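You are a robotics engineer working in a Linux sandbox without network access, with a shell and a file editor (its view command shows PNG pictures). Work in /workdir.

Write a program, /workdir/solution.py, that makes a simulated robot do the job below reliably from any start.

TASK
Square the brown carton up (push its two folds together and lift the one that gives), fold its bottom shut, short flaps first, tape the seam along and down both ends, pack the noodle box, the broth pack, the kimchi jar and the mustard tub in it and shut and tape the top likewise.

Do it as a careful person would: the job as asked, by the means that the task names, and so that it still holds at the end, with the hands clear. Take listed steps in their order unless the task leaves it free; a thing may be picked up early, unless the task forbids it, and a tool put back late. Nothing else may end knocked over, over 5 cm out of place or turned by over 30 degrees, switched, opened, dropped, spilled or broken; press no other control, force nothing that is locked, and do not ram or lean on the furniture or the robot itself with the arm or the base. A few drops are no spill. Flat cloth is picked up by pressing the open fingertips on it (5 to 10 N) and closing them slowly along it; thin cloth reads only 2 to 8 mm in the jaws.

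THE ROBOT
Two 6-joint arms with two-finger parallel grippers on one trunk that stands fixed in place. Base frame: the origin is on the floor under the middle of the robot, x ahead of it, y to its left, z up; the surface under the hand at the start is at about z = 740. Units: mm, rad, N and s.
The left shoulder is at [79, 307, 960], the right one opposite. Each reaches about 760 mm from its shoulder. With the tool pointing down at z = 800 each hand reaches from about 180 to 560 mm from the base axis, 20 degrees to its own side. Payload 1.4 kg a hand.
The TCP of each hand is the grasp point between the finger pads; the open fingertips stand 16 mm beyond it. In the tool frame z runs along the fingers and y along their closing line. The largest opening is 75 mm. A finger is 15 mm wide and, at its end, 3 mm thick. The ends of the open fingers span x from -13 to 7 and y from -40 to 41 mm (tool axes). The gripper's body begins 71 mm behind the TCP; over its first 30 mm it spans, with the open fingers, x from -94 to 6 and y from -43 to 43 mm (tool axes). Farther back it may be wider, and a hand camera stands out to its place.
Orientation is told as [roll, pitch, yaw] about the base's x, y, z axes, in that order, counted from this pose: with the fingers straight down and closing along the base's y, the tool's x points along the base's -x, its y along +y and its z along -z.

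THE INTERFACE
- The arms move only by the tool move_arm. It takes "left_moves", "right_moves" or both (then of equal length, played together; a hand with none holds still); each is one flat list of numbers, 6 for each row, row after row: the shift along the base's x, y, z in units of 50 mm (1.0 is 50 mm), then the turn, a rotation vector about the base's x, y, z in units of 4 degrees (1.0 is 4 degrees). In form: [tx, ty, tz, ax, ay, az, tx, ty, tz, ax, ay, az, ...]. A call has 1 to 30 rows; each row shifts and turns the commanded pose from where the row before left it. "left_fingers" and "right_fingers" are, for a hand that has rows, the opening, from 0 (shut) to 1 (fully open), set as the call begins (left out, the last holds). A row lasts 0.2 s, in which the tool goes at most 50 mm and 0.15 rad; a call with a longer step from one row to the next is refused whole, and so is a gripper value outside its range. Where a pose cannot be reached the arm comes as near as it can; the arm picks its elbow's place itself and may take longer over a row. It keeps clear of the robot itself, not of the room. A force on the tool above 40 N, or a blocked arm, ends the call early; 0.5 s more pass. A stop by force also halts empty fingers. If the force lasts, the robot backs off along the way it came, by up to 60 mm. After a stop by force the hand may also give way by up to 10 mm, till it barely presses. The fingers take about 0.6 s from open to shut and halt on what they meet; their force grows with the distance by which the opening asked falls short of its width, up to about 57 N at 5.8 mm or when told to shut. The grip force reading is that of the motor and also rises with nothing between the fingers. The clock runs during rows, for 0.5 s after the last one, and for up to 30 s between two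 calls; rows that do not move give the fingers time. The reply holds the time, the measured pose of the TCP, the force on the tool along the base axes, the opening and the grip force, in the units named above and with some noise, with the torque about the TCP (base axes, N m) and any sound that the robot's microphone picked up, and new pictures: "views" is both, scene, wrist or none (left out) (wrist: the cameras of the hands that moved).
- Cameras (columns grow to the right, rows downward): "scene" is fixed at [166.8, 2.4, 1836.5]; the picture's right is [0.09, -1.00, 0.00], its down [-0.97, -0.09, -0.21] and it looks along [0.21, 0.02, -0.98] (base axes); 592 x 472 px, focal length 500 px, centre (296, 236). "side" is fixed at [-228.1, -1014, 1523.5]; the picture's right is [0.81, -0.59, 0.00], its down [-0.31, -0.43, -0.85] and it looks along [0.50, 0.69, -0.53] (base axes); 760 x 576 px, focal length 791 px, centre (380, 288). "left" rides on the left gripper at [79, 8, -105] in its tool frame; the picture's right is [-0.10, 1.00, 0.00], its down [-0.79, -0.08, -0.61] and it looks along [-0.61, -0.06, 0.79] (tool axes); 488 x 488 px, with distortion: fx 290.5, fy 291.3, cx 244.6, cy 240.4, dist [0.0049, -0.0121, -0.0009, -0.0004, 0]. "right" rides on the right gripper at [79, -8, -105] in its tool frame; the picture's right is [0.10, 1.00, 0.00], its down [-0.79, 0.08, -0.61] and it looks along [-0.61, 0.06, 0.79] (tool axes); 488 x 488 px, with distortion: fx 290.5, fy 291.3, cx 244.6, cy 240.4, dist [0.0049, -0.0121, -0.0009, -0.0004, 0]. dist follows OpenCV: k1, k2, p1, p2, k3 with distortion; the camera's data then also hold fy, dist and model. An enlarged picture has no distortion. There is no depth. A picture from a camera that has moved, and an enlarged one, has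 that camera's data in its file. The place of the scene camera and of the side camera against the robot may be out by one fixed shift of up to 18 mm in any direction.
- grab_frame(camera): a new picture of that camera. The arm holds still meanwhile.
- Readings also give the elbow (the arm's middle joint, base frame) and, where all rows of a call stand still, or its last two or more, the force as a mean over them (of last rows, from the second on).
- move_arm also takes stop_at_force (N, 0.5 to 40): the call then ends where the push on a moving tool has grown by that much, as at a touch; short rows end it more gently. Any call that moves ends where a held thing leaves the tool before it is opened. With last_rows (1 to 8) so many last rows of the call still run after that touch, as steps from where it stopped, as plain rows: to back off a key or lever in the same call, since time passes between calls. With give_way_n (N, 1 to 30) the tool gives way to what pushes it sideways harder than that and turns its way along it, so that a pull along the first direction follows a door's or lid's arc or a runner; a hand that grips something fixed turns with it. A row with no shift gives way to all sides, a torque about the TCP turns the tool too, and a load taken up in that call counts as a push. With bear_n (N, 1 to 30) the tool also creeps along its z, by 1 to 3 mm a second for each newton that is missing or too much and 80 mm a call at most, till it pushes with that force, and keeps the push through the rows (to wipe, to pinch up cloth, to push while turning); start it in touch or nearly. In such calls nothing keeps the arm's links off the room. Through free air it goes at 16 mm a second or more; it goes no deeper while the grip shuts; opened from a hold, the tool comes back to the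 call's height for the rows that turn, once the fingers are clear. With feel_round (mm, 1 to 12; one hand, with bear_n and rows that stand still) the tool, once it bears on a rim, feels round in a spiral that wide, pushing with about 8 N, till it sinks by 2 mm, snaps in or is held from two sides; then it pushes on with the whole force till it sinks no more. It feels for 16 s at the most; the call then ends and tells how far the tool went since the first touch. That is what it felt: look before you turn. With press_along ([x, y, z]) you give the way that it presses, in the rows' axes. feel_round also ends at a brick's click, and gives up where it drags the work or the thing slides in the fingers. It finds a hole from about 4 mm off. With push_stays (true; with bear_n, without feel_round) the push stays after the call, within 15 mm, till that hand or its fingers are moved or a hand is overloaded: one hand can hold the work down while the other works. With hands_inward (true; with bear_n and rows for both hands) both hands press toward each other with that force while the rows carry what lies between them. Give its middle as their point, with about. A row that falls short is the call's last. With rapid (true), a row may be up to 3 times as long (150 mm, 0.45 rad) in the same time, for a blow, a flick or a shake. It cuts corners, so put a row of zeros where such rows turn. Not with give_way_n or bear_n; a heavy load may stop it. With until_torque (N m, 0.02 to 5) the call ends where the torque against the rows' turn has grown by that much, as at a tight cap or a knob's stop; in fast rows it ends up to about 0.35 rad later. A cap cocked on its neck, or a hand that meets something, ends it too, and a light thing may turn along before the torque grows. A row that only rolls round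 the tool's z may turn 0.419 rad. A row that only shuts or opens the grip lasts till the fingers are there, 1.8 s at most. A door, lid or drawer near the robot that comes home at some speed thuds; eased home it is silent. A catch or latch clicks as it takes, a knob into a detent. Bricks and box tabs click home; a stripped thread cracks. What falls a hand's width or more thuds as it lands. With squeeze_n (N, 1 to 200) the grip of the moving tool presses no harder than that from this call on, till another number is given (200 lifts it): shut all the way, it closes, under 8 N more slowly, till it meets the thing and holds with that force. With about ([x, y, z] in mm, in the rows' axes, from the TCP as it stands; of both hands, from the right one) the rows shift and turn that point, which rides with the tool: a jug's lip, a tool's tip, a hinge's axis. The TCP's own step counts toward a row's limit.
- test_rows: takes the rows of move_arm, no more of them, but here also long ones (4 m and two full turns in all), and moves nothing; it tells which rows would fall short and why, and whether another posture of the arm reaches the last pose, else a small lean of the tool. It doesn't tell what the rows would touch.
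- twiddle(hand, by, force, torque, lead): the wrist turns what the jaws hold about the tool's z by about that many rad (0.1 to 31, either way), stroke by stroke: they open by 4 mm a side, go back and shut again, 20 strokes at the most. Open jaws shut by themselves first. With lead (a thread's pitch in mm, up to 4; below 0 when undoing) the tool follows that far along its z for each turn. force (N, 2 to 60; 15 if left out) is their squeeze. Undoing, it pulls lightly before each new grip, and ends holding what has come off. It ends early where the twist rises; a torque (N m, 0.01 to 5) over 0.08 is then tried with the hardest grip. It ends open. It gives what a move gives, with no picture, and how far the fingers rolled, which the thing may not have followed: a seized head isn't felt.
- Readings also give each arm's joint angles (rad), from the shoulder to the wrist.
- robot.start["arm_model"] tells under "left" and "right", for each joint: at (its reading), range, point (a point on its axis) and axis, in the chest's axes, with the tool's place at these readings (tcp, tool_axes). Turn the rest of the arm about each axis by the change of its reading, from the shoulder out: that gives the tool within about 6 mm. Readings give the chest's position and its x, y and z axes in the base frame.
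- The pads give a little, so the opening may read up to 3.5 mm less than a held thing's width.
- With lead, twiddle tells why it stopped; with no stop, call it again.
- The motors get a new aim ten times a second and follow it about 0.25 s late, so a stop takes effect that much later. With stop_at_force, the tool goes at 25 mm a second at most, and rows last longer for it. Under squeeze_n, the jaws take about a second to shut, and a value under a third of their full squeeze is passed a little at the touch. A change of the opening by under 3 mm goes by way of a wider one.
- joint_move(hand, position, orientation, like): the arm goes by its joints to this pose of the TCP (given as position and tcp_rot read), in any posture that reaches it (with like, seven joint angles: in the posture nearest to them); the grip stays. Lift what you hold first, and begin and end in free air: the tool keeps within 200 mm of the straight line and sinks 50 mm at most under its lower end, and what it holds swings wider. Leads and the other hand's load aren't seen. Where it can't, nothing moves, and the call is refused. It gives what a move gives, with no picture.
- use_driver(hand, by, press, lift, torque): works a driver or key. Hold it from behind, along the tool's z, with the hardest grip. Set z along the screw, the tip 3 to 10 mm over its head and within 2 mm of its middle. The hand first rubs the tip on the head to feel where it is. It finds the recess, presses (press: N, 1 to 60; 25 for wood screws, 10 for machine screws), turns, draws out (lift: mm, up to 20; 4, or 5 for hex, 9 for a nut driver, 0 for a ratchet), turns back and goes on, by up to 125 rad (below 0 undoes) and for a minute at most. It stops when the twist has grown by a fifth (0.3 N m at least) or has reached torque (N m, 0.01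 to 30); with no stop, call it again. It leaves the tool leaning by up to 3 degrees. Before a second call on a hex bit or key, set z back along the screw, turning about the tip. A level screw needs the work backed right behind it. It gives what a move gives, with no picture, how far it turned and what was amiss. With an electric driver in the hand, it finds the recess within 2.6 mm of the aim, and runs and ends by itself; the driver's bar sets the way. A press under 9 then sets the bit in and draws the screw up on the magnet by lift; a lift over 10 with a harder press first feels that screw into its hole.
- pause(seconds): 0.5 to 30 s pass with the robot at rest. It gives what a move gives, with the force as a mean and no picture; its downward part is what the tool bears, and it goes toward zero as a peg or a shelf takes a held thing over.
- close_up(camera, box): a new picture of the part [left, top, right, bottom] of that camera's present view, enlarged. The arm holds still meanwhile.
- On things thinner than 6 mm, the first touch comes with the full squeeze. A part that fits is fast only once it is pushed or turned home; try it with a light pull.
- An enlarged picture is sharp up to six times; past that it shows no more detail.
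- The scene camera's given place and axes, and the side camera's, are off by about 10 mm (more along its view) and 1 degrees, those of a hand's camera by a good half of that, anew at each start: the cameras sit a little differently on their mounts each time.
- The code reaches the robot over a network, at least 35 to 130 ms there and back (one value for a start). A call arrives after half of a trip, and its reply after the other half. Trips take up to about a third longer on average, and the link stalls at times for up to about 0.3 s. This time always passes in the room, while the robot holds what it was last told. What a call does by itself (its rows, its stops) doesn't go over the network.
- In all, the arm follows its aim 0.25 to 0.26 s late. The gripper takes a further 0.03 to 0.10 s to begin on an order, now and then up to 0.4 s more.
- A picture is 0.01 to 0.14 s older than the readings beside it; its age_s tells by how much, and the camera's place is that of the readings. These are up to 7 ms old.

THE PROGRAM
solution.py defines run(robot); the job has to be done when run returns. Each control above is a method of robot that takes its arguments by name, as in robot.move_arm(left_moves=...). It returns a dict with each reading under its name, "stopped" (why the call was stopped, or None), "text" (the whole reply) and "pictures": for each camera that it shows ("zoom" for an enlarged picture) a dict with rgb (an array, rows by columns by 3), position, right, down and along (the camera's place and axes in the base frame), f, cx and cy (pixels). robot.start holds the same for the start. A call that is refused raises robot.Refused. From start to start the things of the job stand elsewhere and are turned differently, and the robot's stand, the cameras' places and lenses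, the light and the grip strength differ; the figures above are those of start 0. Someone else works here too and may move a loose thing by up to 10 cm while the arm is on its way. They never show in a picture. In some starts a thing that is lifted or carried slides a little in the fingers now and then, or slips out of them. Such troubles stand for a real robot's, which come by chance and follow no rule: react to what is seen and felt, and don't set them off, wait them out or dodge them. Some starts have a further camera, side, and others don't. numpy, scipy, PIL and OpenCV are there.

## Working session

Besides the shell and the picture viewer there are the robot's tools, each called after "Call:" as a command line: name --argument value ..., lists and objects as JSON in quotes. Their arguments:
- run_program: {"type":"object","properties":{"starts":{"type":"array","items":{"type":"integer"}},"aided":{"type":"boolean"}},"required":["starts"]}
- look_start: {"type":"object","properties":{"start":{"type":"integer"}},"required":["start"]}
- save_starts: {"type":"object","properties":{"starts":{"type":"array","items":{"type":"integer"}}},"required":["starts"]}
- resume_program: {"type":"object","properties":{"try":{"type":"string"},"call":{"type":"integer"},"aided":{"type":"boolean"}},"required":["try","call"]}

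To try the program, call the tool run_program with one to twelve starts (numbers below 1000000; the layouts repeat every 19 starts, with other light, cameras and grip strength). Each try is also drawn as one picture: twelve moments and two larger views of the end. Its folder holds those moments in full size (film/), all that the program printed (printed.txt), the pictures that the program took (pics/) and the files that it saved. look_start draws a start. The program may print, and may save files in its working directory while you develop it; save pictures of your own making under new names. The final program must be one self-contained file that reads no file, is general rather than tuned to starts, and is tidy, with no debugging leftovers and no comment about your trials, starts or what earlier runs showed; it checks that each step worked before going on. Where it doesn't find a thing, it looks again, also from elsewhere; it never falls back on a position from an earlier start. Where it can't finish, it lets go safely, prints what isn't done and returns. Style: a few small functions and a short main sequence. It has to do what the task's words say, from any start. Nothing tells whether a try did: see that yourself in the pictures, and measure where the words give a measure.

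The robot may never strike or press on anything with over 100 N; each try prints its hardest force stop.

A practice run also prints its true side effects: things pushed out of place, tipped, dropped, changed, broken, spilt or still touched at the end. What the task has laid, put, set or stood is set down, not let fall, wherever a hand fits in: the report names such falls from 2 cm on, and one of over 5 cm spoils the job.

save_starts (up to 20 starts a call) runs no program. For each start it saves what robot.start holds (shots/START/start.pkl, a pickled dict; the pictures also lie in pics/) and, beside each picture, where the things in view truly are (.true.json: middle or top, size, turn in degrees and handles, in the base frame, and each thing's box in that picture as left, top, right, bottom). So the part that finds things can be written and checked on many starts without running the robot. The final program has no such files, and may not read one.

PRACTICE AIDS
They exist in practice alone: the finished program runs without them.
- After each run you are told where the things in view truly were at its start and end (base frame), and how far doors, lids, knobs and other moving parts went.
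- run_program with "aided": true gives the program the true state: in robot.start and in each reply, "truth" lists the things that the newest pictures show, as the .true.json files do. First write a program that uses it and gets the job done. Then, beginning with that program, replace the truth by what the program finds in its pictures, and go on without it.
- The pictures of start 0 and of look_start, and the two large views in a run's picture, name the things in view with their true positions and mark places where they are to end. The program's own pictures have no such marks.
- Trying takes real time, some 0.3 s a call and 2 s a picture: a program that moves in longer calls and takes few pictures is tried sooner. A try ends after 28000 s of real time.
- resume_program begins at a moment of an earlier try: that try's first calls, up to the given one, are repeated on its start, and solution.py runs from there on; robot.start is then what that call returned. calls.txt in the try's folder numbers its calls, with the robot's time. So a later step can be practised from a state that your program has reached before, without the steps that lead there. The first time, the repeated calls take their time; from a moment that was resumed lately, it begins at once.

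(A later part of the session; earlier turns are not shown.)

```bash
cd /workdir && cat src/carton.py
```

```text
# ---------------------------------------------------------------- making the carton

def choose_station(scene, gun):
    """Where the carton is to stand: between the table's edge and the leaflet, clear of the gun, and within both arms' reach."""
    def x_of(line):
        return line.origin[0] + (line.origin[1] + 150) * line.along[1]

    x = max(x_of(scene.edge) + 125, np.clip(x_of(scene.leaflet) - 150, 370, 400))
    reach = SHOULDER['left'][1] - np.sqrt(580 ** 2 - (x - SHOULDER['left'][0]) ** 2)
    scene.station = Frame(x, max(reach, scene.carton.origin[1] - 20, gun.origin[1] + 290), 90)


def drag(rig, flat, goal):
    """Slide the flat carton to a goal, with a fingertip of each hand pressing on it."""
    spots = {hand: vec(125 * hand.sign, np.clip((flat.at(125 * hand.sign)[0] - 340) / -flat.across[0], -105, 0), 9)
             for hand in rig.hands}
    heights = {}

    def on_card(hand, share, lift, press=0, pull=0):
        P, ahead = (flat.toward(goal, k).world(spots[hand]) for k in (share, share + 0.1))
        way, P = unit(ahead - P), vec(*P[:2], heights.get(hand, P[2]) + lift)
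        R = hand.leaned(P, aim(slant(hand.outward(P), 15 * (hand.sign > 0)), -hand.outward(P)))
        return hand.pose(P, R, pull * way - press * Z)

    rig.gather(on_card, (0, 130), 0, 0)
    rig.both(on_card, (0, 18))
    for hand in rig.hands:
        check(hand.touch(-40 * Z), 'the fingers did not meet the flat carton')
        heights[hand] = hand.where()[2]
    rig.both(on_card, (0, 0, 6), *[(k / 6, 0, 6, 3.5) for k in range(7)], (1, 0, 6), speed=60)
    rig.both(on_card, (1, 15), (1, 130))


def lay_ready(scene, gun):
    """Make room round the flat carton and lay it straight before the station."""
    flat, station = scene.find_carton(FLAT, scene.carton), scene.station
    goal = Frame(station.origin[0], max(flat.origin[1], station.origin[1] - 110, gun.origin[1] + 325), 90)
    goal = flat if flat.distance(goal) < 25 and abs(flat.azimuth - 90) < 6 else goal
    swept = [Zone(flat.toward(goal, k / 3), *FLAT.size[:2], margin=15) for k in range(4)]
    fold = goal.moved(FLAT.size[0] / 2)
    clear(scene, swept + [Zone(fold.moved(b=-25), 150, 190), Zone(fold.moved(-sidestep(scene, goal)), 210, 290), turning_zone(scene)])
    for _ in range(3):
        flat = scene.find_carton(FLAT, scene.carton)
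        if flat.distance(goal) < 28 and abs(flat.azimuth - goal.azimuth) < 7:
            return flat
        drag(scene.rig, flat, goal)
        scene.carton = goal
    raise Failed('the flat carton would not slide into place')


def sidestep(scene, flat):
    """How far the carton is pulled to the right while it opens."""
    return np.clip(flat.origin[1] + SHORT / 2 - scene.station.origin[1], 0, 90)


def square_up(scene, gun):
    """The left hand stands as a post at one fold; the right one pushes the other fold against it and lifts it."""
    flat, rig = lay_ready(scene, gun), scene.rig
    left, right, side = rig.left, rig.right, flat.along
    axes = {hand: aim(-0.3 * flat.across - 0.38 * hand.sign * side - 0.85 * Z, flat.across) for hand in rig.hands}

    def beside(hand, height):
        return hand.pose(flat.at(hand.sign * (FLAT.size[0] / 2 + 17), 0, height), axes[hand])

    def opened(deg, squeeze, down=0, ahead=0):
        P = fold + SHORT * ((cos(2) - cos(deg)) * side + (sin(deg) - sin(2)) * Z)
        diagonal = unit((LONG + SHORT * cos(deg)) * side - SHORT * sin(deg) * Z)
        return right.pose(P, axes[right], squeeze * diagonal - down * Z + ahead * side)

    rig.gather(beside, [150], 4, 0)
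    rig.both(beside, [24])
    check(right.touch(-45 * Z), 'the right hand did not meet the table')
    start = right.where()
    right.leave(20 * Z)
    check(left.touch(-45 * Z), 'the left hand did not meet the table')
    left.grip(None, rows=10, bear_n=15, push_stays=True)
    for height in (8.3, 9.5, 7.0, 10.5, 6.0):
        right.settle(start + height * Z, axes[right])
        check(right.touch(70 * side, 3), 'the right hand did not meet the fold')
        fold = right.where()
        right.go(right.pose(fold, axes[right], 22 * side), speed=40)
        pressed = right.where()
        check(norm(pressed - fold) < 15, 'the right hand slipped off the fold')
        right.go(*[opened(deg, 22) for deg in (4, 7, 12, 20)], speed=20)
        advance = (right.where() - pressed) @ side
        check(advance < 25, 'the right hand slipped off the fold')
        if advance > 5.5:
            break
        right.go(right.pose(fold, axes[right], 10 * side), right.pose(fold - 12 * side, axes[right]), speed=40)
        start = vec(*(fold - 12 * side)[:2], start[2])
    else:
        raise Failed('neither fold would give')
    right.go(*[opened(deg, np.interp(deg, (20, 40), (18, 7))) for deg in range(25, 71, 5)], speed=60)
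    left.leave(20 * Z)
    step = -sidestep(scene, flat) * side
    rig.play({hand: [(hand.p + step, hand.R)] for hand in rig.hands}, speed=60)
    fold = fold + step
    right.go(*[opened(deg, 5, (deg - 70) * 0.4) for deg in range(75, 91, 5)], speed=60)
    left.leave(25 * side + 40 * Z)
    left.shift(100 * side + 120 * Z)
    right.go(*[opened(deg, 0, np.interp(deg, (90, 140), (8, 4)), np.interp(deg, (90, 140), (2.5, 0))) for deg in range(95, 146, 5)], speed=60)
    rig.robot.pause(seconds=8)
    right.go(*[opened(deg, 0, np.interp(deg, (90, 135), (0, 5))) for deg in range(140, 89, -5)], speed=60)
    right.leave(60 * Z - 30 * side)
    scene.find_carton(TUBE, Frame(*(fold + (SHORT + LONG / 2) * side)[:2], flat.azimuth))


def stand_up(scene):
    """Pinch the lying carton's upper bottom flap and stand the carton on its far end, at the station."""
    clear(scene, [turning_zone(scene)])
    hand, tube, half = scene.rig.left, scene.carton, WALL / 2 + FLAP
    first, last = tube.origin + half * X, scene.station.origin - OUTER_SHORT / 2 * X

    def axes(pitch):
        ahead = turn(Y, pitch) @ X
        return aim(ahead - Y, ahead + Y)

    def tipped(share, body, pitch, lift):
        hinge = first + share * (last - first) + turn(Y, body) @ vec(-UPTURNED, 0, 155) + lift * Z
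        return hand.pose(hinge - 52 * turn(Y, pitch) @ X + 45 * Y, axes(pitch), point=TCP)

    P, back = tube.at(45, half, 155) + turn(Y, 45) @ vec(20, 0, 26), -60 * axes(45)[:, 2]
    hand.go(*hand.route(P + back, axes(45), P[2] + 70, TCP), jaws=OPENING)
    hand.go(hand.pose(P, axes(45), point=TCP), speed=100)
    hand.go(tipped(0, 8, 45, 0), jaws=0, speed=70, squeeze_n=200)
    hand.go(tipped(0.36, 20, 45, 8), tipped(0.7, 35, 48, 20), tipped(1, 55, 68, 20), speed=120)
    hand.go(tipped(1, 60, 72, 0), tipped(1, 70, 78, -1), tipped(1, 80, 81, -1), tipped(1, 90, 84, 0), speed=70)
    hand.grip(38)
    hand.leave(-70 * hand.R[:, 2])
    scene.find_carton(carton(OUTER_LONG, OUTER_SHORT, UPTURNED + FLAP), scene.station)


def fold_short_flaps(rig, top):
    """Each hand bends a short flap far past level and holds it there, so that it springs back to about level."""
    def on_flap(hand, deg, r=56):
        out = hand.sign * top.along
        normal = cos(deg) * out + sin(deg) * Z
        P = top.at(hand.sign * (LONG / 2 - r * sin(deg)), 0, r * cos(deg) - CARD) + 8 * normal
        z = slant(-out, np.interp(deg, (0, 90, 135, 160), (42, 40, 30, 18)), -top.across, np.interp(deg, (-25, 40), (12, 3)))
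        return hand.pose(P, aim(z, out), -np.interp(deg, (-5, 15), (0, 3)) * normal)

    rig.gather(on_flap, (-30, 115), 49, 49)
    rig.both(on_flap, (-30, 62), *[[deg] for deg in (0, 20, 40, 65, 90, 110, 130, 142)], speed=80)
    rig.robot.pause(seconds=8)
    depth = max(top.local(hand.where())[2] for hand in rig.hands)
    rig.both(on_flap, [130], [110], [90], [45], (10, 110), (-20, 130), speed=120)
    check(depth < -35, 'a short flap would not go in')


def fold_long_flaps(rig, top):
    """Each hand bends a long flap down to level, so that both stay leaning in."""
    def on_flap(hand, inward, height, force=0, away=0):
        out, deg = -hand.sign * top.across, azimuth_of((height, max(inward + 7, 0)))
        P = top.at(z=height) + (SHORT / 2 - inward) * out + away * (top.along if hand.sign > 0 else Z / 3)
        if hand.sign > 0:
            z = slant(-top.along, np.interp(deg, (0, 90), (64, 50)), out, np.interp(deg, (0, 60), (3, -10)))
        else:
            z = slant(-out, np.interp(deg, (0, 60), (38, 50)))
        return hand.pose(P, aim(z, top.across), -force * (cos(deg) * out + sin(deg) * Z))

    rig.gather(on_flap, (-35, 70, 0, 150), 0, OPENING)
    rig.both(on_flap, (-30, 56), speed=150)
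    rig.both(on_flap, (-7, 56), (0, 56, 3), (15, 55, 6), (42, 50, 6), (48, 30, 6), (46, 8, 7), speed=60)
    rig.robot.pause(seconds=3)
    height = max(top.local(hand.where())[2] for hand in rig.hands)
    rig.both(on_flap, (40, 30, 2), (25, 55), (5, 100), (0, 100, 0, 100), speed=100)
    check(height < 22, 'a long flap would not go down')


def fold(scene, height):
    """Fold in the flaps that stand up from this height, the short ones first."""
    top = scene.carton.moved(z=height)
    fold_short_flaps(scene.rig, top)
    top = scene.find_carton(folded(height, 0), scene.carton).moved(z=height)
    fold_long_flaps(scene.rig, top)
    scene.find_carton(folded(height, 49), scene.carton)


def swivel(scene, height, azimuth, force):
    """Squeeze the carton's ends between the fingertips and turn it on the table, onto the station."""
    clear(scene, [turning_zone(scene)])
    rig, start, goal = scene.rig, scene.carton, scene.station.moved(by=azimuth - 90)

    def at_end(hand, share, gap, push=0, z=-25):
        box = start.toward(goal, share)
        lean, ahead = (31, 15) if hand.sign > 0 else np.array([25, 22]) + (box.azimuth - 90) / 55 * vec(-7.5, 30)
        fingers = slant(-hand.sign * box.along, lean, -box.across, ahead)
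        R = turn(fingers, 25 * (hand.sign > 0)) @ aim(fingers, box.across)
        return hand.pose(box.at(hand.sign * (116 + gap), 0, height + z), R, -hand.sign * push * box.along)

    rig.gather(at_end, (0, 45, 0, 90), 0, 0)
    rig.both(at_end, (0, 24))
    rig.both(at_end, (0, 0), (0, 0, force), speed=40)
    rig.both(at_end, *[(k / 6, 0, force) for k in range(1, 7)], speed=90)
    rig.both(at_end, (1, 0), (1, 20), speed=50)
    rig.both(at_end, (1, 45, 0, 90))
    box = scene.find_carton(scene.shape, goal)
    check(box.distance(goal) < 25 and abs(box.azimuth - azimuth) < 10, 'the carton did not turn')


def turn_over(scene):
    """Lift the carton by two fingertips off its middle, so that it swings over, and set it down on its bottom."""
    rig, box, station = scene.rig, scene.carton, scene.station

    def pivot(hand, share, across, z, pitch, gap=0, push=5):
        place = box.toward(station, share)
        ahead = cos(pitch) * -place.across - sin(pitch) * Z
        fingers = cos(36) * ahead - hand.sign * sin(36) * place.along
        R = turn(fingers, -25 * hand.sign) @ aim(fingers, np.cross(place.along, ahead))
        return hand.pose(place.at(hand.sign * (116 + gap), across, z), R, -hand.sign * push * place.along)

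    rig.gather(pivot, (0, 25, 250, 55, 45, 0), 0, 0)
    rig.both(pivot, (0, 25, 92, 55, 24, 0))
    rig.both(pivot, (0, 25, 92, 55, 0, 0), (0, 25, 92, 55), speed=40)
    rig.both(pivot, (0, 15, 125, 62), (0.3, 10, 145, 75), (1, 50, 168, 100), (1, 75, 165, 100), (1, 75, 150, 100),
             (1, 40, 145, 100), (1, 5, 128, 100), (1, -28, 102, 100), speed=70)
    rig.both(pivot, (1, -28, 102, 100, 0, 0), (1, -28, 108, 100, 25, 0), speed=50)
    rig.both(pivot, (1, -28, 250, 75, 50, 0))
    scene.find_carton(carton(OUTER_LONG, OUTER_SHORT, UPRIGHT + FLAP), station)
```

```bash
cd /workdir && cat src/vision.py src/scene.py
```

```text
# ---------------------------------------------------------------- seeing

class Shape:
    """How a thing looks: its convex parts, the turn after which they look the same, its own colour and
    that colour's share of it, and the colours inside and outside its outline."""

    def __init__(self, parts, period, colour, share, inside='thing', outside='table'):
        self.parts, self.period, self.colour, self.share = parts, period, colour, share
        self.inside, self.outside = inside, outside
        self.size = np.ptp(np.vstack(parts), axis=0)


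class View:
    """A picture with its camera, sorted by colour."""

    def __init__(self, picture, shift=ZERO):
        self.origin = picture['position'] + shift
        self.axes = np.column_stack([picture[k] for k in ('right', 'down', 'along')])
        self.lens = np.array([[picture['f'], 0, picture['cx']], [0, picture.get('fy', picture['f']), picture['cy']], Z])
        rgb = picture['rgb']
        if picture.get('dist') is not None:
            rgb = cv2.undistort(rgb, self.lens, np.array(picture['dist'], float))
        r, g, b = np.log(cv2.GaussianBlur(rgb.astype(np.float32), (0, 0), 0.7) + 12).transpose(2, 0, 1)
        green, warm, light = g - (r + b) / 2, (r - b) / 2, (r + g + b) / 3
        white = (abs(green) < 0.04) & (abs(warm) < 0.12) & (light > 4)
        if white.mean() > 0.003:
            warm = warm - np.median(warm[white])
        table = (green > 0.1) & (abs(warm) < 0.1)
        light = light - (np.median(light[table]) if table.mean() > 0.01 else np.percentile(light, 70))
        table = (green - warm > np.interp(light, (-1, 0, 0.3), (0.1, 0.075, 0.04))) & (green + warm > 0.03) & (abs(warm) < 0.15)
        dark = (light < -0.35) & ~table & (abs(warm) < 0.13) & (green > -0.1)
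        red = (green < -0.12) & (warm > 0.15)
        brown = (warm > 0.12) & (green > -0.06) & (green < 0.16) & ~table
        grey = (light < 0.1) & ~table & (abs(warm) < 0.1) & (green > -0.1)
        masks = {'table': table, 'dark': dark, 'light': ~dark, 'thing': ~table & ~dark, 'grey': grey, 'not grey': ~grey,
                 'red': red, 'not red': ~red & ~dark, 'brown': brown, 'not brown': ~brown,
                 'pale': (light > -0.1) & ~table & (abs(warm - 0.03) < 0.12) & (green > -0.05),
                 'blue': warm < -0.17, 'yellow': (green > 0.16) & (warm > 0.2)}
        self.masks = {name: mask.astype(np.float32) for name, mask in masks.items()}

    def project(self, P):
        seen = (P - self.origin) @ self.axes @ self.lens.T
        return seen[..., :2] / np.maximum(seen[..., 2:], 1)

    def sample(self, mask, pixels):
        return cv2.remap(self.masks[mask], pixels.astype(np.float32), None, cv2.INTER_LINEAR)

    def outline(self, parts):
        """Points along the outlines of convex parts, and the way out at each in the picture."""
        points, normals = [], []
        for part in parts:
            pixels = self.project(part)
            hull = cv2.convexHull(pixels.astype(np.float32), returnPoints=False).ravel()
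            for i, j in zip(hull, np.roll(hull, -1)):
                step = pixels[j] - pixels[i]
                count = int(np.clip(norm(step) / 3, 1, 60))
                points += [part[i] + (part[j] - part[i]) * (k + 0.5) / count for k in range(count)]
                normals += [unit((step[1], -step[0]))] * count
        return np.array(points), np.array(normals)

    def edges(self, pixels, normals, reach, inside, outside):
        """How far out from each pixel the inside gives way to the outside, and whether it does."""
        steps = np.arange(-reach - 4, reach + 4.1, 0.5)
        lines = pixels[:, None] + steps[:, None] * normals[:, None]
        inner, outer = (uniform_filter1d(self.sample(mask, lines), 5) for mask in (inside, outside))
        score = inner[:, :-12] * outer[:, 12:] * (1 - 0.25 * abs(steps[6:-6]) / reach)
        best = steps[6:-6][score.argmax(1)]
        weight = score ** 4 * (abs(steps[6:-6] - best[:, None]) < 4) + 1e-9
        return weight @ steps[6:-6] / weight.sum(1), score.max(1) > 0.5

    def fit(self, parts, origin, axes, spread, reach, inside, outside):
        """Shift and turn a model till its outline lies on edges; spread: how far (mm, degrees) it may be off.
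        Gives its origin, its axes and the share of its outline that was found."""
        def posed(points, x):
            return origin + x[:3] + (points - origin) @ Rotation.from_rotvec(x[3:] * RAD).as_matrix().T

        parts, x = [origin + part @ axes.T for part in parts], np.zeros(6)
        pixel = norm(origin - self.origin) / self.lens[0, 0]
        for share in (1, 1, 0.6, 0.4, 0.25, 0.15, 0.1):
            points, normals = self.outline([posed(part, x) for part in parts])
            pixels = self.project(points)
            width = max(3.0, round(share * reach / pixel))
            gaps, found = self.edges(pixels, normals, width, inside, outside)
            points = origin + (points - origin - x[:3]) @ Rotation.from_rotvec(x[3:] * RAD).as_matrix()
            slopes = np.column_stack([((self.project(posed(points, x + d)) - pixels) * normals).sum(1) for d in np.eye(6)])
            step, prior = np.zeros(6), np.diag(30 / np.square(spread))
            for _ in range(4):
                weights = found / (1 + np.square((gaps - slopes @ step) / (0.4 * width)))
                step = np.linalg.solve(slopes.T * weights @ slopes + prior, slopes.T @ (weights * gaps) - prior @ x)
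            x = x + step
        support = np.mean(found & (abs(gaps - slopes @ step) < max(1.5, 2.5 / pixel)))
        return origin + x[:3], Rotation.from_rotvec(x[3:] * RAD).as_matrix() @ axes, support

    def guesses(self, shape, near, radius):
        """The likeliest places of a shape within a radius, with their scores, from a map of the picture at its height."""
        cell = max(3.0, shape.size[:2].min() / 25)
        extent = int(np.linalg.norm(np.vstack(shape.parts)[:, :2], axis=1).max() / cell) + 6
        span = np.arange(-int(radius / cell) - extent, int(radius / cell) + extent + 1) * cell
        grid = np.stack(np.broadcast_arrays(near[0] + span, near[1] + span[:, None], TABLE + 0.7 * shape.size[2]), -1)
        maps = [self.sample(name, self.project(grid)) for name in (shape.colour, shape.inside, shape.outside)]
        azimuths, scores = np.arange(0, shape.period, 10), []
        for azimuth in azimuths:
            body = np.zeros((2 * extent + 1,) * 2, np.float32)
            for part in shape.parts:
                corners = np.round((part @ turn(Z, azimuth).T)[:, :2] / cell + extent).astype(np.int32)
                cv2.fillConvexPoly(body, cv2.convexHull(corners), 1)
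            rim = cv2.dilate(body, np.ones((9, 9))) - cv2.dilate(body, np.ones((3, 3)))
            colour, filled, free = (cv2.filter2D(m, -1, kernel / kernel.sum()) for m, kernel in zip(maps, (body, body, rim)))
            scores.append(np.minimum(colour / shape.share, 1) * filled ** 2 * (0.2 + free))
        best, guesses = np.max(scores, 0) * (np.hypot(span, span[:, None]) <= radius), []
        while best.max() > 0.15 and len(guesses) < 3:
            i, j = np.unravel_index(best.argmax(), best.shape)
            guesses.append((Frame(*grid[i, j, :2], azimuths[np.argmax([s[i, j] for s in scores])]), float(best[i, j])))
            cv2.circle(best, (int(j), int(i)), extent // 2, 0, -1)
        return guesses

    def match(self, shape, guess, depth, tilt):
        """The place near a guess where a shape fits, and the share of its outline found there."""
        spread, top = vec(30, 30, depth, tilt, tilt, 15), shape.size[2]
        origin, axes, support = self.fit(shape.parts, guess.origin, guess.axes, spread, 12 + top / 8, shape.inside, shape.outside)
        x, y, z = origin + top * (axes[:, 2] - Z)
        return Frame(x, y, azimuth_of(axes[:, 0]), z), support

    def find(self, shape, near, radius, depth=1, tilt=0.01):
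        """Where a shape stands, or None; depth and tilt: how far the table may seem out of place."""
        guesses = self.guesses(shape, near.origin, radius)
        guesses += [(guess.moved(by=near.azimuth - guess.azimuth), score) for guess, score in guesses[:1] if shape.period > 1]
        matches = [(*self.match(shape, guess, depth, tilt), score) for guess, score in guesses]
        frame, support, _ = max(matches, key=lambda m: m[1] * m[2], default=(None, 0, 0))
        return frame.facing(near.azimuth, shape.period) if support > 0.3 else None


LONG, SHORT, WALL, FLAP, CARD = 220.0, 150.0, 112.0, 75.0, 3.5
OUTER_LONG, OUTER_SHORT = LONG + 2 * CARD, SHORT + 2 * CARD
UPRIGHT, UPTURNED = WALL + CARD, WALL + FLAP


def carton(length, width, height, *more):
    return Shape([block(length, width, height), *more], 180, 'brown', 0.8, 'brown', 'not brown')


def folded(height, deg):
    """A carton with its short flaps in and its long ones bent in by an angle."""
    return carton(OUTER_LONG, OUTER_SHORT, height, *[
        np.array([(a, side * (OUTER_SHORT / 2 - r * sin(deg)), height + r * cos(deg))
                  for a in (-OUTER_LONG / 2, OUTER_LONG / 2) for r in (0, FLAP)]) for side in (-1, 1)])


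def finger(side, width):
    """The end of a finger, in the tool's frame."""
    ends = ((5, 17, 2.5), (-7, 17, 2.5), (5, -10, 7.5), (-31, -10, 7.5), (5, -24, 12.5), (-44, -24, 12.5))
    return np.array([(x, side * (width / 2 + y), z) for x, z, thick in ends for y in (0, thick)])


FLAT = carton(365, 261, 9)
TUBE = carton(OUTER_LONG, WALL + 2 * FLAP, OUTER_SHORT)
GROCERIES = {'noodle box': Shape([block(150, 48, 34)], 180, 'pale', 0.6),
             'broth pack': Shape([block(56, 40, 64)], 180, 'blue', 0.5),
             'kimchi jar': Shape([drum(54, 60)], 1, 'red', 0.15),
             'mustard tub': Shape([drum(46, 40)], 1, 'yellow', 0.15)}
GUN = Shape([block(129, 21, 26, vec(7.5, 0, 16)), drum(72, 1, vec(130, 26, 54))], 360, 'red', 0.7, 'red', 'not red')
PLATFORM = Zone(Frame(10, 0), 300, 860, 120)
MAP = np.stack(np.broadcast_arrays(np.arange(0, 900, 5.0)[:, None], np.arange(-750, 650, 5.0), TABLE), -1)


def fingertip_offset(view, poses):
    """How far from these poses of the shut hands a picture shows their fingertips."""
    tips = np.vstack([finger(-1, 0), finger(1, 0)])
    points, normals = view.outline([p + tips @ R.T for p, R in poses])

    def contrast(offset):
        pixels, step = view.project(points + offset)[:, None], 2 * normals[:, None]
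        return np.mean(view.sample('grey', pixels - step) * view.sample('not grey', pixels + step))

    rough = max((vec(x, y, 0) for x, y in product(range(-48, 49, 3), repeat=2)), key=contrast)
    fits = [view.fit([tips], p + rough, R, vec(15, 15, 0.01, 0.01, 0.01, 3), 12, 'grey', 'not grey') for p, R in poses]
    offsets = [seen - p for (seen, _, support), (p, _) in zip(fits, poses) if support > 0.4]
    check(offsets, 'the fingertips are not in sight')
    return np.mean(offsets, 0)


class Scene:
    """What the cameras have shown: the groceries still on the table, the carton, and where there is bare table."""

    def __init__(self, rig):
        self.rig, self.shift, self.view = rig, ZERO, None
        self.things = dict.fromkeys(GROCERIES)
        self.carton, self.shape = Frame(400, -200, 90), FLAT
        self.bare = np.zeros(MAP.shape[:2], bool)
        self.leaflet = self.edge = self.station = None

    def look(self):
        """A new picture from the scene camera, with the arms out of the way."""
        self.rig.park()
        self.view = View(self.rig.picture('scene'), self.shift)

    def close_view(self, hand):
        """A picture from a hand's camera, which is placed by where it shows the open fingers."""
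        view, p = View(self.rig.picture(hand.side)), hand.where(TCP)
        fingers = [finger(side, hand.width) for side in (-1, 1)]
        seen, _, support = view.fit(fingers, p - hand.axes @ hand.mount, hand.axes, vec(12, 12, 12, 0.01, 0.01, 0.01), 14, 'dark', 'light')
        if support > 0.55:
            hand.mount = (p - seen) @ hand.axes
        view.origin = view.origin + hand.axes @ hand.mount
        return view

    def search(self, hand, shape, places):
        """Look for a thing from above each of these places with a hand's camera."""
        for place in places:
            out = hand.outward(place.origin)
            P = SHOULDER[hand.side] + out * min((place.origin - SHOULDER[hand.side]) @ out - 40, 380)
            hand.go(*hand.route(P, aim(place.origin - P, -out), P[2]), jaws=OPENING)
            found = self.close_view(hand).find(shape, place, 200, 25, 3)
            if found:
                return Frame(*found.origin[:2], found.azimuth)
        return None

    def find_carton(self, shape, near):
        """Look for the carton in the shape that it should have by now."""
        for _ in range(2):
            self.look()
            found, support = self.view.match(shape, near, 1, 0.01)
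            if support < 0.6:
                found = self.view.find(shape, near, 160)
                found, support = self.view.match(shape, found or near, 1, 0.01)
            if support > 0.5:
                self.carton, self.shape = Frame(*found.origin[:2], found.azimuth), shape
                self.find_groceries()
                return self.carton
        raise Failed('the carton is not in the shape it should have')

    def find_groceries(self):
        """Note where the scene picture shows groceries and bare table; a hidden thing keeps its last place."""
        self.bare |= self.view.sample('table', self.view.project(MAP)) > 0.5
        for name, last in self.things.items():
            found = self.view.find(GROCERIES[name], last or Frame(430, 130), 150 if last else 330)
            if found and (name != 'noodle box' or self.leaflet.local(found.origin)[0] < 60):
                self.things[name] = Frame(*found.origin[:2], found.azimuth)

    def on_table(self, points):
        cells = np.round((points - MAP[0, 0])[:, :2] / 5).astype(int)
        return self.bare[tuple(np.clip(cells, 0, np.array(self.bare.shape) - 1).T)].mean() > 0.97

    def place_camera(self):
        """Correct the scene camera's height by the flat carton's size, and its place by where it shows the fingertips."""
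        self.look()
        flat = self.view.find(FLAT, self.carton, 300, depth=40)
        check(flat, 'the flat carton is not in sight')
        self.shift = self.shift + (TABLE - flat.origin[2]) * Z

        def profile(hand, height):
            P = vec(max(flat.origin[0], 380), flat.origin[1] + 25 + 75 * hand.sign, height)
            out = hand.outward(P)
            return hand.pose(P, aim(slant(out, 68), hand.sign * np.cross(Z, out)))

        self.rig.gather(profile, [940], 0, 0)
        self.rig.both(profile, [860])
        view = View(self.rig.picture('scene'), self.shift)
        poses = [(hand.where(TCP), hand.axes) for hand in self.rig.hands]
        self.rig.both(profile, [940])
        self.shift = self.shift - fingertip_offset(view, poses)

    def find_limits(self):
        """Find the foot of the leaflet behind the flat carton, and the table's near edge."""
        x, y, _ = self.carton.origin
        pixels, xs, ys = self.view.project(MAP), MAP[:, 0, 0], MAP[0, :, 1]
        table = self.view.sample('table', pixels)
        ended = (uniform_filter1d(table + self.view.sample('brown', pixels), 3, axis=0) < 0.3) & (xs > x + 100)[:, None]
        right, left = (np.median(xs[ended.argmax(0)][abs(ys - y - side) < 60]) - 5 for side in (-100, 50))
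        self.leaflet = Frame((left + right) / 2, y - 25, np.clip(azimuth_of((150, right - left)), -9, 9))
        beside = (table > 0.5) & (abs(ys - y) < 400)
        self.edge = self.leaflet.moved(np.percentile(self.leaflet.local(MAP[beside])[:, 0], 0.5))
```

```bash
cd /workdir && cat src/goods.py src/main.py src/dev.py
```

```text
# ---------------------------------------------------------------- handling the groceries

def filled(*parts):
    """The corners of convex parts and points between them."""
    return np.unique(np.vstack([(part + (part[:, None] - part) * k / 3).reshape(-1, 3) for part in parts for k in (0, 1)]), axis=0)


HAND_BODY = filled(block(102, 86, 23, vec(-47, 0, -85)), block(34, 50, 34, vec(80, 0, -139)), block(70, 70, 100, vec(-44, 0, -230)))
OPEN_FINGERS = np.vstack([filled(finger(side, OPENING)[1::2]) for side in (-1, 1)] + [block(101, 124, 10, vec(-45, 0, -62))])
OPEN_HAND = np.vstack([HAND_BODY, OPEN_FINGERS])
GRIP_DEPTH, SQUEEZE, CARRY_HEIGHT = 19, 18, 875

# Where each thing goes: toward the robot from the carton's middle, the height of what it stands on, the azimuth
# of the hand's camera, and how deep the hand can go between the flaps. Tall things keep clear of the short flaps.
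PACKING = {'noodle box': (-24, 8, -90, 37), 'broth pack': (-24, 42, -90, 37),
           'kimchi jar': (40, 4, 180, 58), 'mustard tub': (40, 64, 180, 58)}


def footprint(name, place, margin=0):
    length, width, height = GROCERIES[name].size
    if GROCERIES[name].period == 1:
        return place.world(drum(length + 2 * margin, height))
    return place.world(filled(block(length + 2 * margin, width + 2 * margin, height)[::2]))


def obstacles(scene, but):
    """The carton, the robot's platform and the groceries other than one."""
    zones = [PLATFORM, Zone(scene.carton, *scene.shape.size)]
    for name, place in scene.things.items():
        if name != but and place:
            length, width, height = GROCERIES[name].size
            round_one = GROCERIES[name].period == 1
            zones.append(Zone(place, 0, 0, height, width / 2) if round_one else Zone(place, length, width, height))
    return zones


def grasps(name, leans=(0,), rolls=(0,)):
    """Ways to grip a thing from above, each as its awkwardness, the fingertips' place and the tool's axes in its frame."""
    length, _, height = GROCERIES[name].size
    step = 20 if GROCERIES[name].period == 1 else 180 if length > OPENING else 90
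    return [(lean / 10 + abs(roll) / 2, (height - GRIP_DEPTH - lean / 5) * Z,
             turn(Z, azimuth) @ turn(Y, -lean) @ turn(X, roll) @ DOWN)
            for lean, roll, azimuth in product(leans, rolls, range(0, 360, step))]


def effort(scene, hand, zones, place, grasp):
    """How awkward a grasp is at a place, by its lean and by what the hand comes near; infinite where it cannot be made."""
    awkward, P, R = grasp[0], place.world(grasp[1]), place.axes @ grasp[2]
    if not hand.reaches(P, R):
        return np.inf
    points = P + (OPEN_HAND - TIP) @ R.T
    gap = min(points[:, 2].min() - TABLE, *[zone.gap(points) for zone in zones])
    behind = (scene.leaflet.local(points) @ vec(1, 0, -0.45)).max()
    return np.inf if gap < 3 else awkward + max(15 - gap, 0) / 2 + np.clip(behind + 15, 0, 50) / 5


def packing_grasp(scene, name, place):
    """The best upright grasp of the right hand that suits the thing's place in the carton, or None."""
    zones, choices = obstacles(scene, name), grasps(name)
    if GROCERIES[name].period > 1:
        choices = choices[1::2] if name == 'broth pack' else choices
    costs = [effort(scene, scene.rig.right, zones, place, grasp) for grasp in choices]
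    return choices[np.argmin(costs)] if min(costs) < 5 else None


def plan_move(scene, name, suits):
    """A grasp of the left hand, and a free place that suits to which it can bring a thing with it."""
    hand, start, zones = scene.rig.left, scene.things[name], obstacles(scene, name)
    picks = [(effort(scene, hand, zones, start, grasp), grasp) for grasp in grasps(name, range(0, 51, 10), (0, -10, 10))]
    picks = sorted((pick for pick in picks if pick[0] < np.inf), key=lambda pick: pick[0])[:12]
    check(picks, 'the %s cannot be gripped where it stands' % name)
    best = (np.inf, None, None)
    spots = sorted(product(range(230, 640, 15), range(-60, 420, 15)), key=lambda spot: start.distance(Frame(*spot)))
    for spot, by in product(spots, range(-90, 91, 15)):
        place = Frame(*spot, start.azimuth + by)
        way = start.distance(place) / 60 + abs(by) / 60 + max(norm(place.origin[:2] - SHOULDER['left'][:2]) - 440, 0) / 20
        points = footprint(name, place)
        if (way + picks[0][0] < best[0] and min(zone.gap(points) for zone in zones) > 28
                and scene.on_table(footprint(name, place, 15)) and suits(place)):
            for cost, grasp in picks:
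                cost += way + effort(scene, hand, zones, place, grasp) - grasp[0]
                best = min(best, (cost, grasp, place), key=lambda plan: plan[0])
    check(best[1], 'there is no room for the %s' % name)
    return best[1:]


def locate(scene, name):
    """Where a thing stands; if the scene camera has not seen it, the left hand goes looking."""
    if scene.things[name] is None:
        places = [Frame(x, scene.carton.origin[1] + y) for y in (260, 430) for x in (380, 560, 260)]
        scene.things[name] = scene.search(scene.rig.left, GROCERIES[name], places)
        check(scene.things[name], 'the %s is not in sight' % name)
    return scene.things[name]


def pick_up(scene, hand, name, grasp, height):
    """Close in on a thing by the hand's camera and grip it; gives how high the table is by that hand's readings."""
    shape, place = GROCERIES[name], scene.things[name]

    def behind(distance):
        R = place.axes @ grasp[2]
        P = place.world(grasp[1]) - distance * R[:, 2]
        return P, hand.leaned(P, R)

    hand.go(*hand.route(*behind(70), height), jaws=OPENING)
    for radius, distances in ((130, (70, 32)), (25, (32, 0))):
        seen = scene.close_view(hand).find(shape, place, radius, 20, 3)
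        if not seen and radius > 25:
            scene.things[name] = None
            raise Failed('the %s is not where it was' % name)
        x, y, z = (seen or place).origin
        place = Frame(x, y, (seen or place).azimuth, np.clip(z, TABLE - 10, TABLE + 10))
        if place.distance(scene.things[name]) > 25:
            scene.things[name] = Frame(x, y, place.azimuth)
            check(effort(scene, hand, obstacles(scene, name), scene.things[name], grasp) < np.inf, 'the %s has moved' % name)
        hand.go(*[hand.pose(*behind(distance)) for distance in distances], speed=90)
    hand.grip(0, rows=7, squeeze_n=SQUEEZE)
    hand.holds = name
    check(abs(hand.width - shape.size @ abs(grasp[2][:, 1]) if shape.period > 1 else hand.width - shape.size[0]) < 7,
          'the fingers missed the %s' % name)
    return place.origin[2]


def let_go(hand, drop):
    """Lower what a hand holds till it stands or has gone down by drop, and open the jaws a little."""
    check(hand.width > 25, 'the %s slipped out of the fingers' % hand.holds)
    hand.touch(-drop * Z, 3)
    hand.grip(hand.width + 10, rows=3)
    hand.holds = None


def move_aside(scene, name, suits):
    hand = scene.rig.left
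    locate(scene, name)
    grasp, place = plan_move(scene, name, suits)
    table = pick_up(scene, hand, name, grasp, CARRY_HEIGHT)
    P, R = place.world(grasp[1]) + (table - TABLE + 12) * Z, place.axes @ grasp[2]
    hand.go(*hand.route(P, R, P[2] + 70), speed=150)
    let_go(hand, 26)
    scene.things[name] = place
    hand.leave(-45 * R[:, 2], speed=100)
    hand.go(*hand.rise(CARRY_HEIGHT))


def clear(scene, zones, keep=()):
    """Move the groceries that stand in these zones to where they are in none of the job's."""
    taboo = zones + [handover_zone(scene), turning_zone(scene)]
    for name in sorted(scene.things, key=lambda name: -locate(scene, name).origin[1]):
        if name not in keep and min(zone.gap(footprint(name, scene.things[name])) for zone in zones) == 0:
            persist(scene, move_aside, name, lambda place: min(zone.gap(footprint(name, place)) for zone in taboo) > 10)


def turning_zone(scene):
    return Zone(scene.station, 0, 0, margin=165)


def handover_zone(scene):
    return Zone(scene.station.moved(205, 50), 90, 170)


def pack(scene, name):
    """Put a thing into the carton with the right hand; the left one brings it within reach first."""
    hand, box = scene.rig.right, scene.carton
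    if not packing_grasp(scene, name, locate(scene, name)):
        clear(scene, [handover_zone(scene)], keep=[name])
        move_aside(scene, name, lambda place: place.origin[1] < 200 and packing_grasp(scene, name, place))
    scene.rig.park(scene.rig.left)
    grasp, rim = packing_grasp(scene, name, scene.things[name]), TABLE + UPRIGHT + FLAP
    table = pick_up(scene, hand, name, grasp, rim + 35)
    across, floor, camera, deepest = PACKING[name]
    R, foot = aim(-Z, turn(Z, box.azimuth + camera - 90) @ X), TIP + grasp[1][2] * Z
    spot = box.moved(5 * (camera == -90), across, table - TABLE)
    hand.go(*hand.route(box.at(0, across / 2, UPRIGHT + 45), R, rim + 25, foot), speed=150)
    lowest = max(floor, deepest - grasp[1][2])
    hand.go(*hand.line(spot.at(z=UPRIGHT + 40), spot.at(z=lowest + 45), R, foot), speed=100)
    let_go(hand, 55)
    del scene.things[name]
    hand.go(*hand.rise(rim + 35), speed=120)


# ---------------------------------------------------------------- the job

TAPING_AZIMUTH = 141


def back_off(scene):
    """After a mishap: set down what is held, take the hands up and away, and look again."""
    rig = scene.rig
    for hand in rig.hands:
        if hand.holds and hand.width > 10:
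            hand.touch((TABLE - hand.where()[2]) * Z)
        hand.holds, hand.weight = None, 0
        hand.grip(max(hand.width + 12, 30))
        hand.leave(-50 * hand.axes[:, 2], speed=100)
        hand.go(*hand.rise(TABLE + scene.shape.size[2] + 60))
    scene.look()
    if scene.leaflet:
        scene.find_groceries()


def persist(scene, step, *args, tries=3):
    """Do a step, and do it again if it fails."""
    for _ in range(tries - 1):
        try:
            return step(scene, *args)
        except (Failed, scene.rig.robot.Refused) as mishap:
            print('Trying again:', mishap)
            back_off(scene)
    return step(scene, *args)


def survey(scene):
    """Place the scene camera, and find the carton, the groceries, the table's limits and the tape gun."""
    scene.place_camera()
    scene.look()
    scene.carton = scene.view.find(FLAT, scene.carton, 300)
    check(scene.carton, 'the flat carton is not in sight')
    scene.find_limits()
    scene.find_groceries()
    gun = Gun(scene)
    choose_station(scene, gun.home)
    return gun


def shut(scene, gun, height, squeeze):
    fold(scene, height)
    persist(scene, swivel, height, TAPING_AZIMUTH, squeeze)
    tape(scene, gun, height)


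def run(robot):
    scene = Scene(Rig(robot))
    gun = persist(scene, survey)
    persist(scene, square_up, gun.home)
    stand_up(scene)
    shut(scene, gun, UPTURNED, 4)
    persist(scene, swivel, UPTURNED, 92, 4)
    turn_over(scene)
    for name in PACKING:
        persist(scene, pack, name)
    scene.find_carton(scene.shape, scene.carton)
    shut(scene, gun, UPRIGHT, 8)
    gun.lay(gun.home)
    scene.rig.park()


# ---- development helpers
import json, pickle, traceback, functools
np.set_printoptions(precision=1, suppress=True, linewidth=200)
_LOG = open('log.txt', 'a')
_RIG = []
def log(*a):
    print(*a, file=_LOG, flush=True)
def show(v):
    if isinstance(v, Frame): return 'F(%.0f,%.0f,%.0f|%.0f)' % (*v.origin, v.azimuth)
    if isinstance(v, np.ndarray): return str(np.round(v)).replace('. ', ' ').replace('.]', ']') if v.ndim == 1 else 'R'
    if isinstance(v, (tuple, list)): return '(' + ','.join(map(show, v[:4])) + ')'
    if isinstance(v, float): return '%.2f' % v
    if isinstance(v, (str, int, bool, np.bool_)) or v is None: return str(v)
    return v.side[0] if isinstance(v, Hand) else ''
def now(): return '%3.0f#%d' % (_RIG[0].last['t'], _RIG[0].robot.n) if _RIG else ''
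def traced(owner, name, extra=None):
    f = owner[name] if isinstance(owner, dict) else getattr(owner, name)
    def g(*a, **k):
        head = name + ' ' + ' '.join(filter(None, map(show, a)))
        try: r = f(*a, **k)
        except Exception as e:
            log(now(), head, 'FAILED', type(e).__name__, str(e)[:150]); raise
        log(now(), head, '->', show(r), extra(*a) if extra else '')
        return r
    if isinstance(owner, dict): owner[name] = g
    else: setattr(owner, name, g)
TRUTH = {}
class Counting:
    def __init__(self, robot, n=0):
        self.robot, self.n, self.start, self.Refused = robot, n, robot.start, robot.Refused
        self.note(robot.start)
    def note(self, r):
        self.seen = {t['name'].replace('brown carton ', ''): t for t in r.get('truth', [])}
        TRUTH.update(self.seen)
    def __getattr__(self, name):
        def call(**k):
            self.n += 1
            r = getattr(self.robot, name)(**k); self.note(r)
            return r
        return call
_MOVES = open('moves.txt', 'a')
_play = Rig.play
def _traced_play(rig, paths, *a, **k):
    try: return _play(rig, paths, *a, **k)
    finally:
        r = rig.last
        worst = {h: min(slack(h.side, *p) for p in path) for h, path in paths.items()}
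        s = ' | '.join('%s tip%s F%s w%.0f%s' % (h.side[0], show(h.where()), show(h.read('force')), h.width, ' SLACK%.2f' % worst[h] if worst[h] < 0.01 else '') for h in paths)
        print(now(), traceback.extract_stack()[-3].name, s, str(r['stopped'] or '')[:90], *[l for l in r['text'].split('\n') if 'heard' in l or 'reach' in l], file=_MOVES, flush=True)
Rig.play = _traced_play
def angles():
    T = _RIG[0].robot.seen; s = []
    for n in ('right wall', 'left wall'):
        if n in T: s.append('%s=%.0f' % (n[0] + 'W', T[n]['now']))
    for e in ('bottom', 'top'):
        s += ['%s=%.0f' % (n[0] + e[0].upper(), T[k]['now']) for n in ('left', 'right', 'front', 'back') for k in ['%s %s flap' % (n, e)] if k in T and abs(T[k]['now']) > 3]
    if 'front wall' in T and 'back wall' in T: s.append('TRUE' + show((vec(*T['front wall']['centre']) + T['back wall']['centre']) / 2))
    return ' '.join(s)
_N = [0]
def keep(tag, view, shapes=()):
    im = cv2.resize(view.rgb[..., ::-1], None, fx=1.5, fy=1.5)
    for shape, f in shapes:
        if f:
            for u in view.project(view.outline([f.world(p) for p in shape.parts])[0]): cv2.circle(im, (int((u[0] + .5) * 1.5), int((u[1] + .5) * 1.5)), 1, (255, 0, 255), -1)
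    _N[0] += 1
    cv2.imwrite('s%02d_%s.jpg' % (_N[0], tag), im)
_view = View.__init__
_PICS = []
def _view_init(self, picture, shift=ZERO):
    _view(self, picture, shift)
    self.rgb = picture['rgb'] if picture.get('dist') is None else cv2.undistort(picture['rgb'], self.lens, np.array(picture['dist'], float))
    self.number = _RIG[0].robot.n
View.__init__ = _view_init
_find = View.find
def _view_find(self, shape, *a, **k):
    f = _find(self, shape, *a, **k)
    if self.rgb.shape[0] == self.rgb.shape[1]:
        name = ([n for n, s in GROCERIES.items() if s is shape] + ['red tape gun'])[0]; t = TRUTH.get(name)
        log(now(), '  wrist', name[:8], show(f), 'true', t and (t.get('handles', [t['centre']])[0], t['yaw'], t['tilt']))
        keep(name[:3], self, [(shape, f)])
    return f
View.find = _view_find
def _after_carton(scene, shape, near):
    keep('box', scene.view, [(scene.shape, scene.carton)] + [(GROCERIES[n], f) for n, f in scene.things.items()])
    return 'sup%.2f %s' % (scene.view.match(shape, scene.carton, 1, .01)[1], angles())
def save(scene, gun):
    rig = scene.rig; view, robot, last = scene.view, rig.robot, rig.last
    scene.view = rig.robot = rig.last = None
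    pickle.dump((scene, gun), open('state%d.pkl' % robot.n, 'wb'))
    scene.view, rig.robot, rig.last = view, robot, last
def snap(tag, camera='scene'):
    keep(tag, View(_RIG[0].picture(camera)))
_rig = Rig.__init__
def _rig_init(self, robot):
    _RIG[:] = [self]; _rig(self, Counting(robot))
Rig.__init__ = _rig_init
traced(Scene, 'find_carton', _after_carton)
traced(Scene, 'place_camera', lambda s: show(s.shift))
traced(Scene, 'find_limits', lambda s: show(s.leaflet) + show(s.edge))
traced(Hand, 'bear')
for _n in ('line_up', 'up_first_end', 'along_top', 'down_last_end', 'cut'): traced(Strip, _n, lambda s, *a: show(s.seam))
for _n in ('seize', 'lay', 'take', 'put_down'): traced(Gun, _n, lambda s, *a: show(s.place) + ' w%.1f' % s.hand.width)
traced(globals(), 'survey', lambda s: show(s.station) + ' '.join(n[:3] + show(f) + str(TRUTH.get(n, {}).get('centre', '')) for n, f in s.things.items()))
traced(globals(), 'pick_up', lambda s, h, *a: 'w%.1f mount%s' % (h.width, show(h.mount)))
traced(globals(), 'let_go', lambda h, *a: show(h.where()))
for _n in ('plan_move', 'drag', 'square_up', 'stand_up', 'fold_short_flaps', 'fold_long_flaps', 'swivel', 'turn_over', 'pack', 'hold_both_flaps', 'tape', 'back_off'): traced(globals(), _n)
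def guarded(f):
    def run(robot):
        try: f(robot)
        except Exception: log(traceback.format_exc()[-700:])
    return run
_offset = fingertip_offset
def fingertip_offset(view, poses):
    d = _offset(view, poses); tips = np.vstack([finger(-1, 0), finger(1, 0)])
    fits = [view.fit([tips], p + d, R, vec(15, 15, 0.01, 0.01, 0.01, 3), 12, 'grey', 'not grey') for p, R in poses]
    log('tips', *[show(f[0] - p) + '%.2f' % f[2] for f, (p, R) in zip(fits, poses)])
    keep('tips', view, [(Shape([p + d + tips @ R.T], 1, '', 1), Frame(0, 0, 0, 0)) for p, R in poses])
    return d
```

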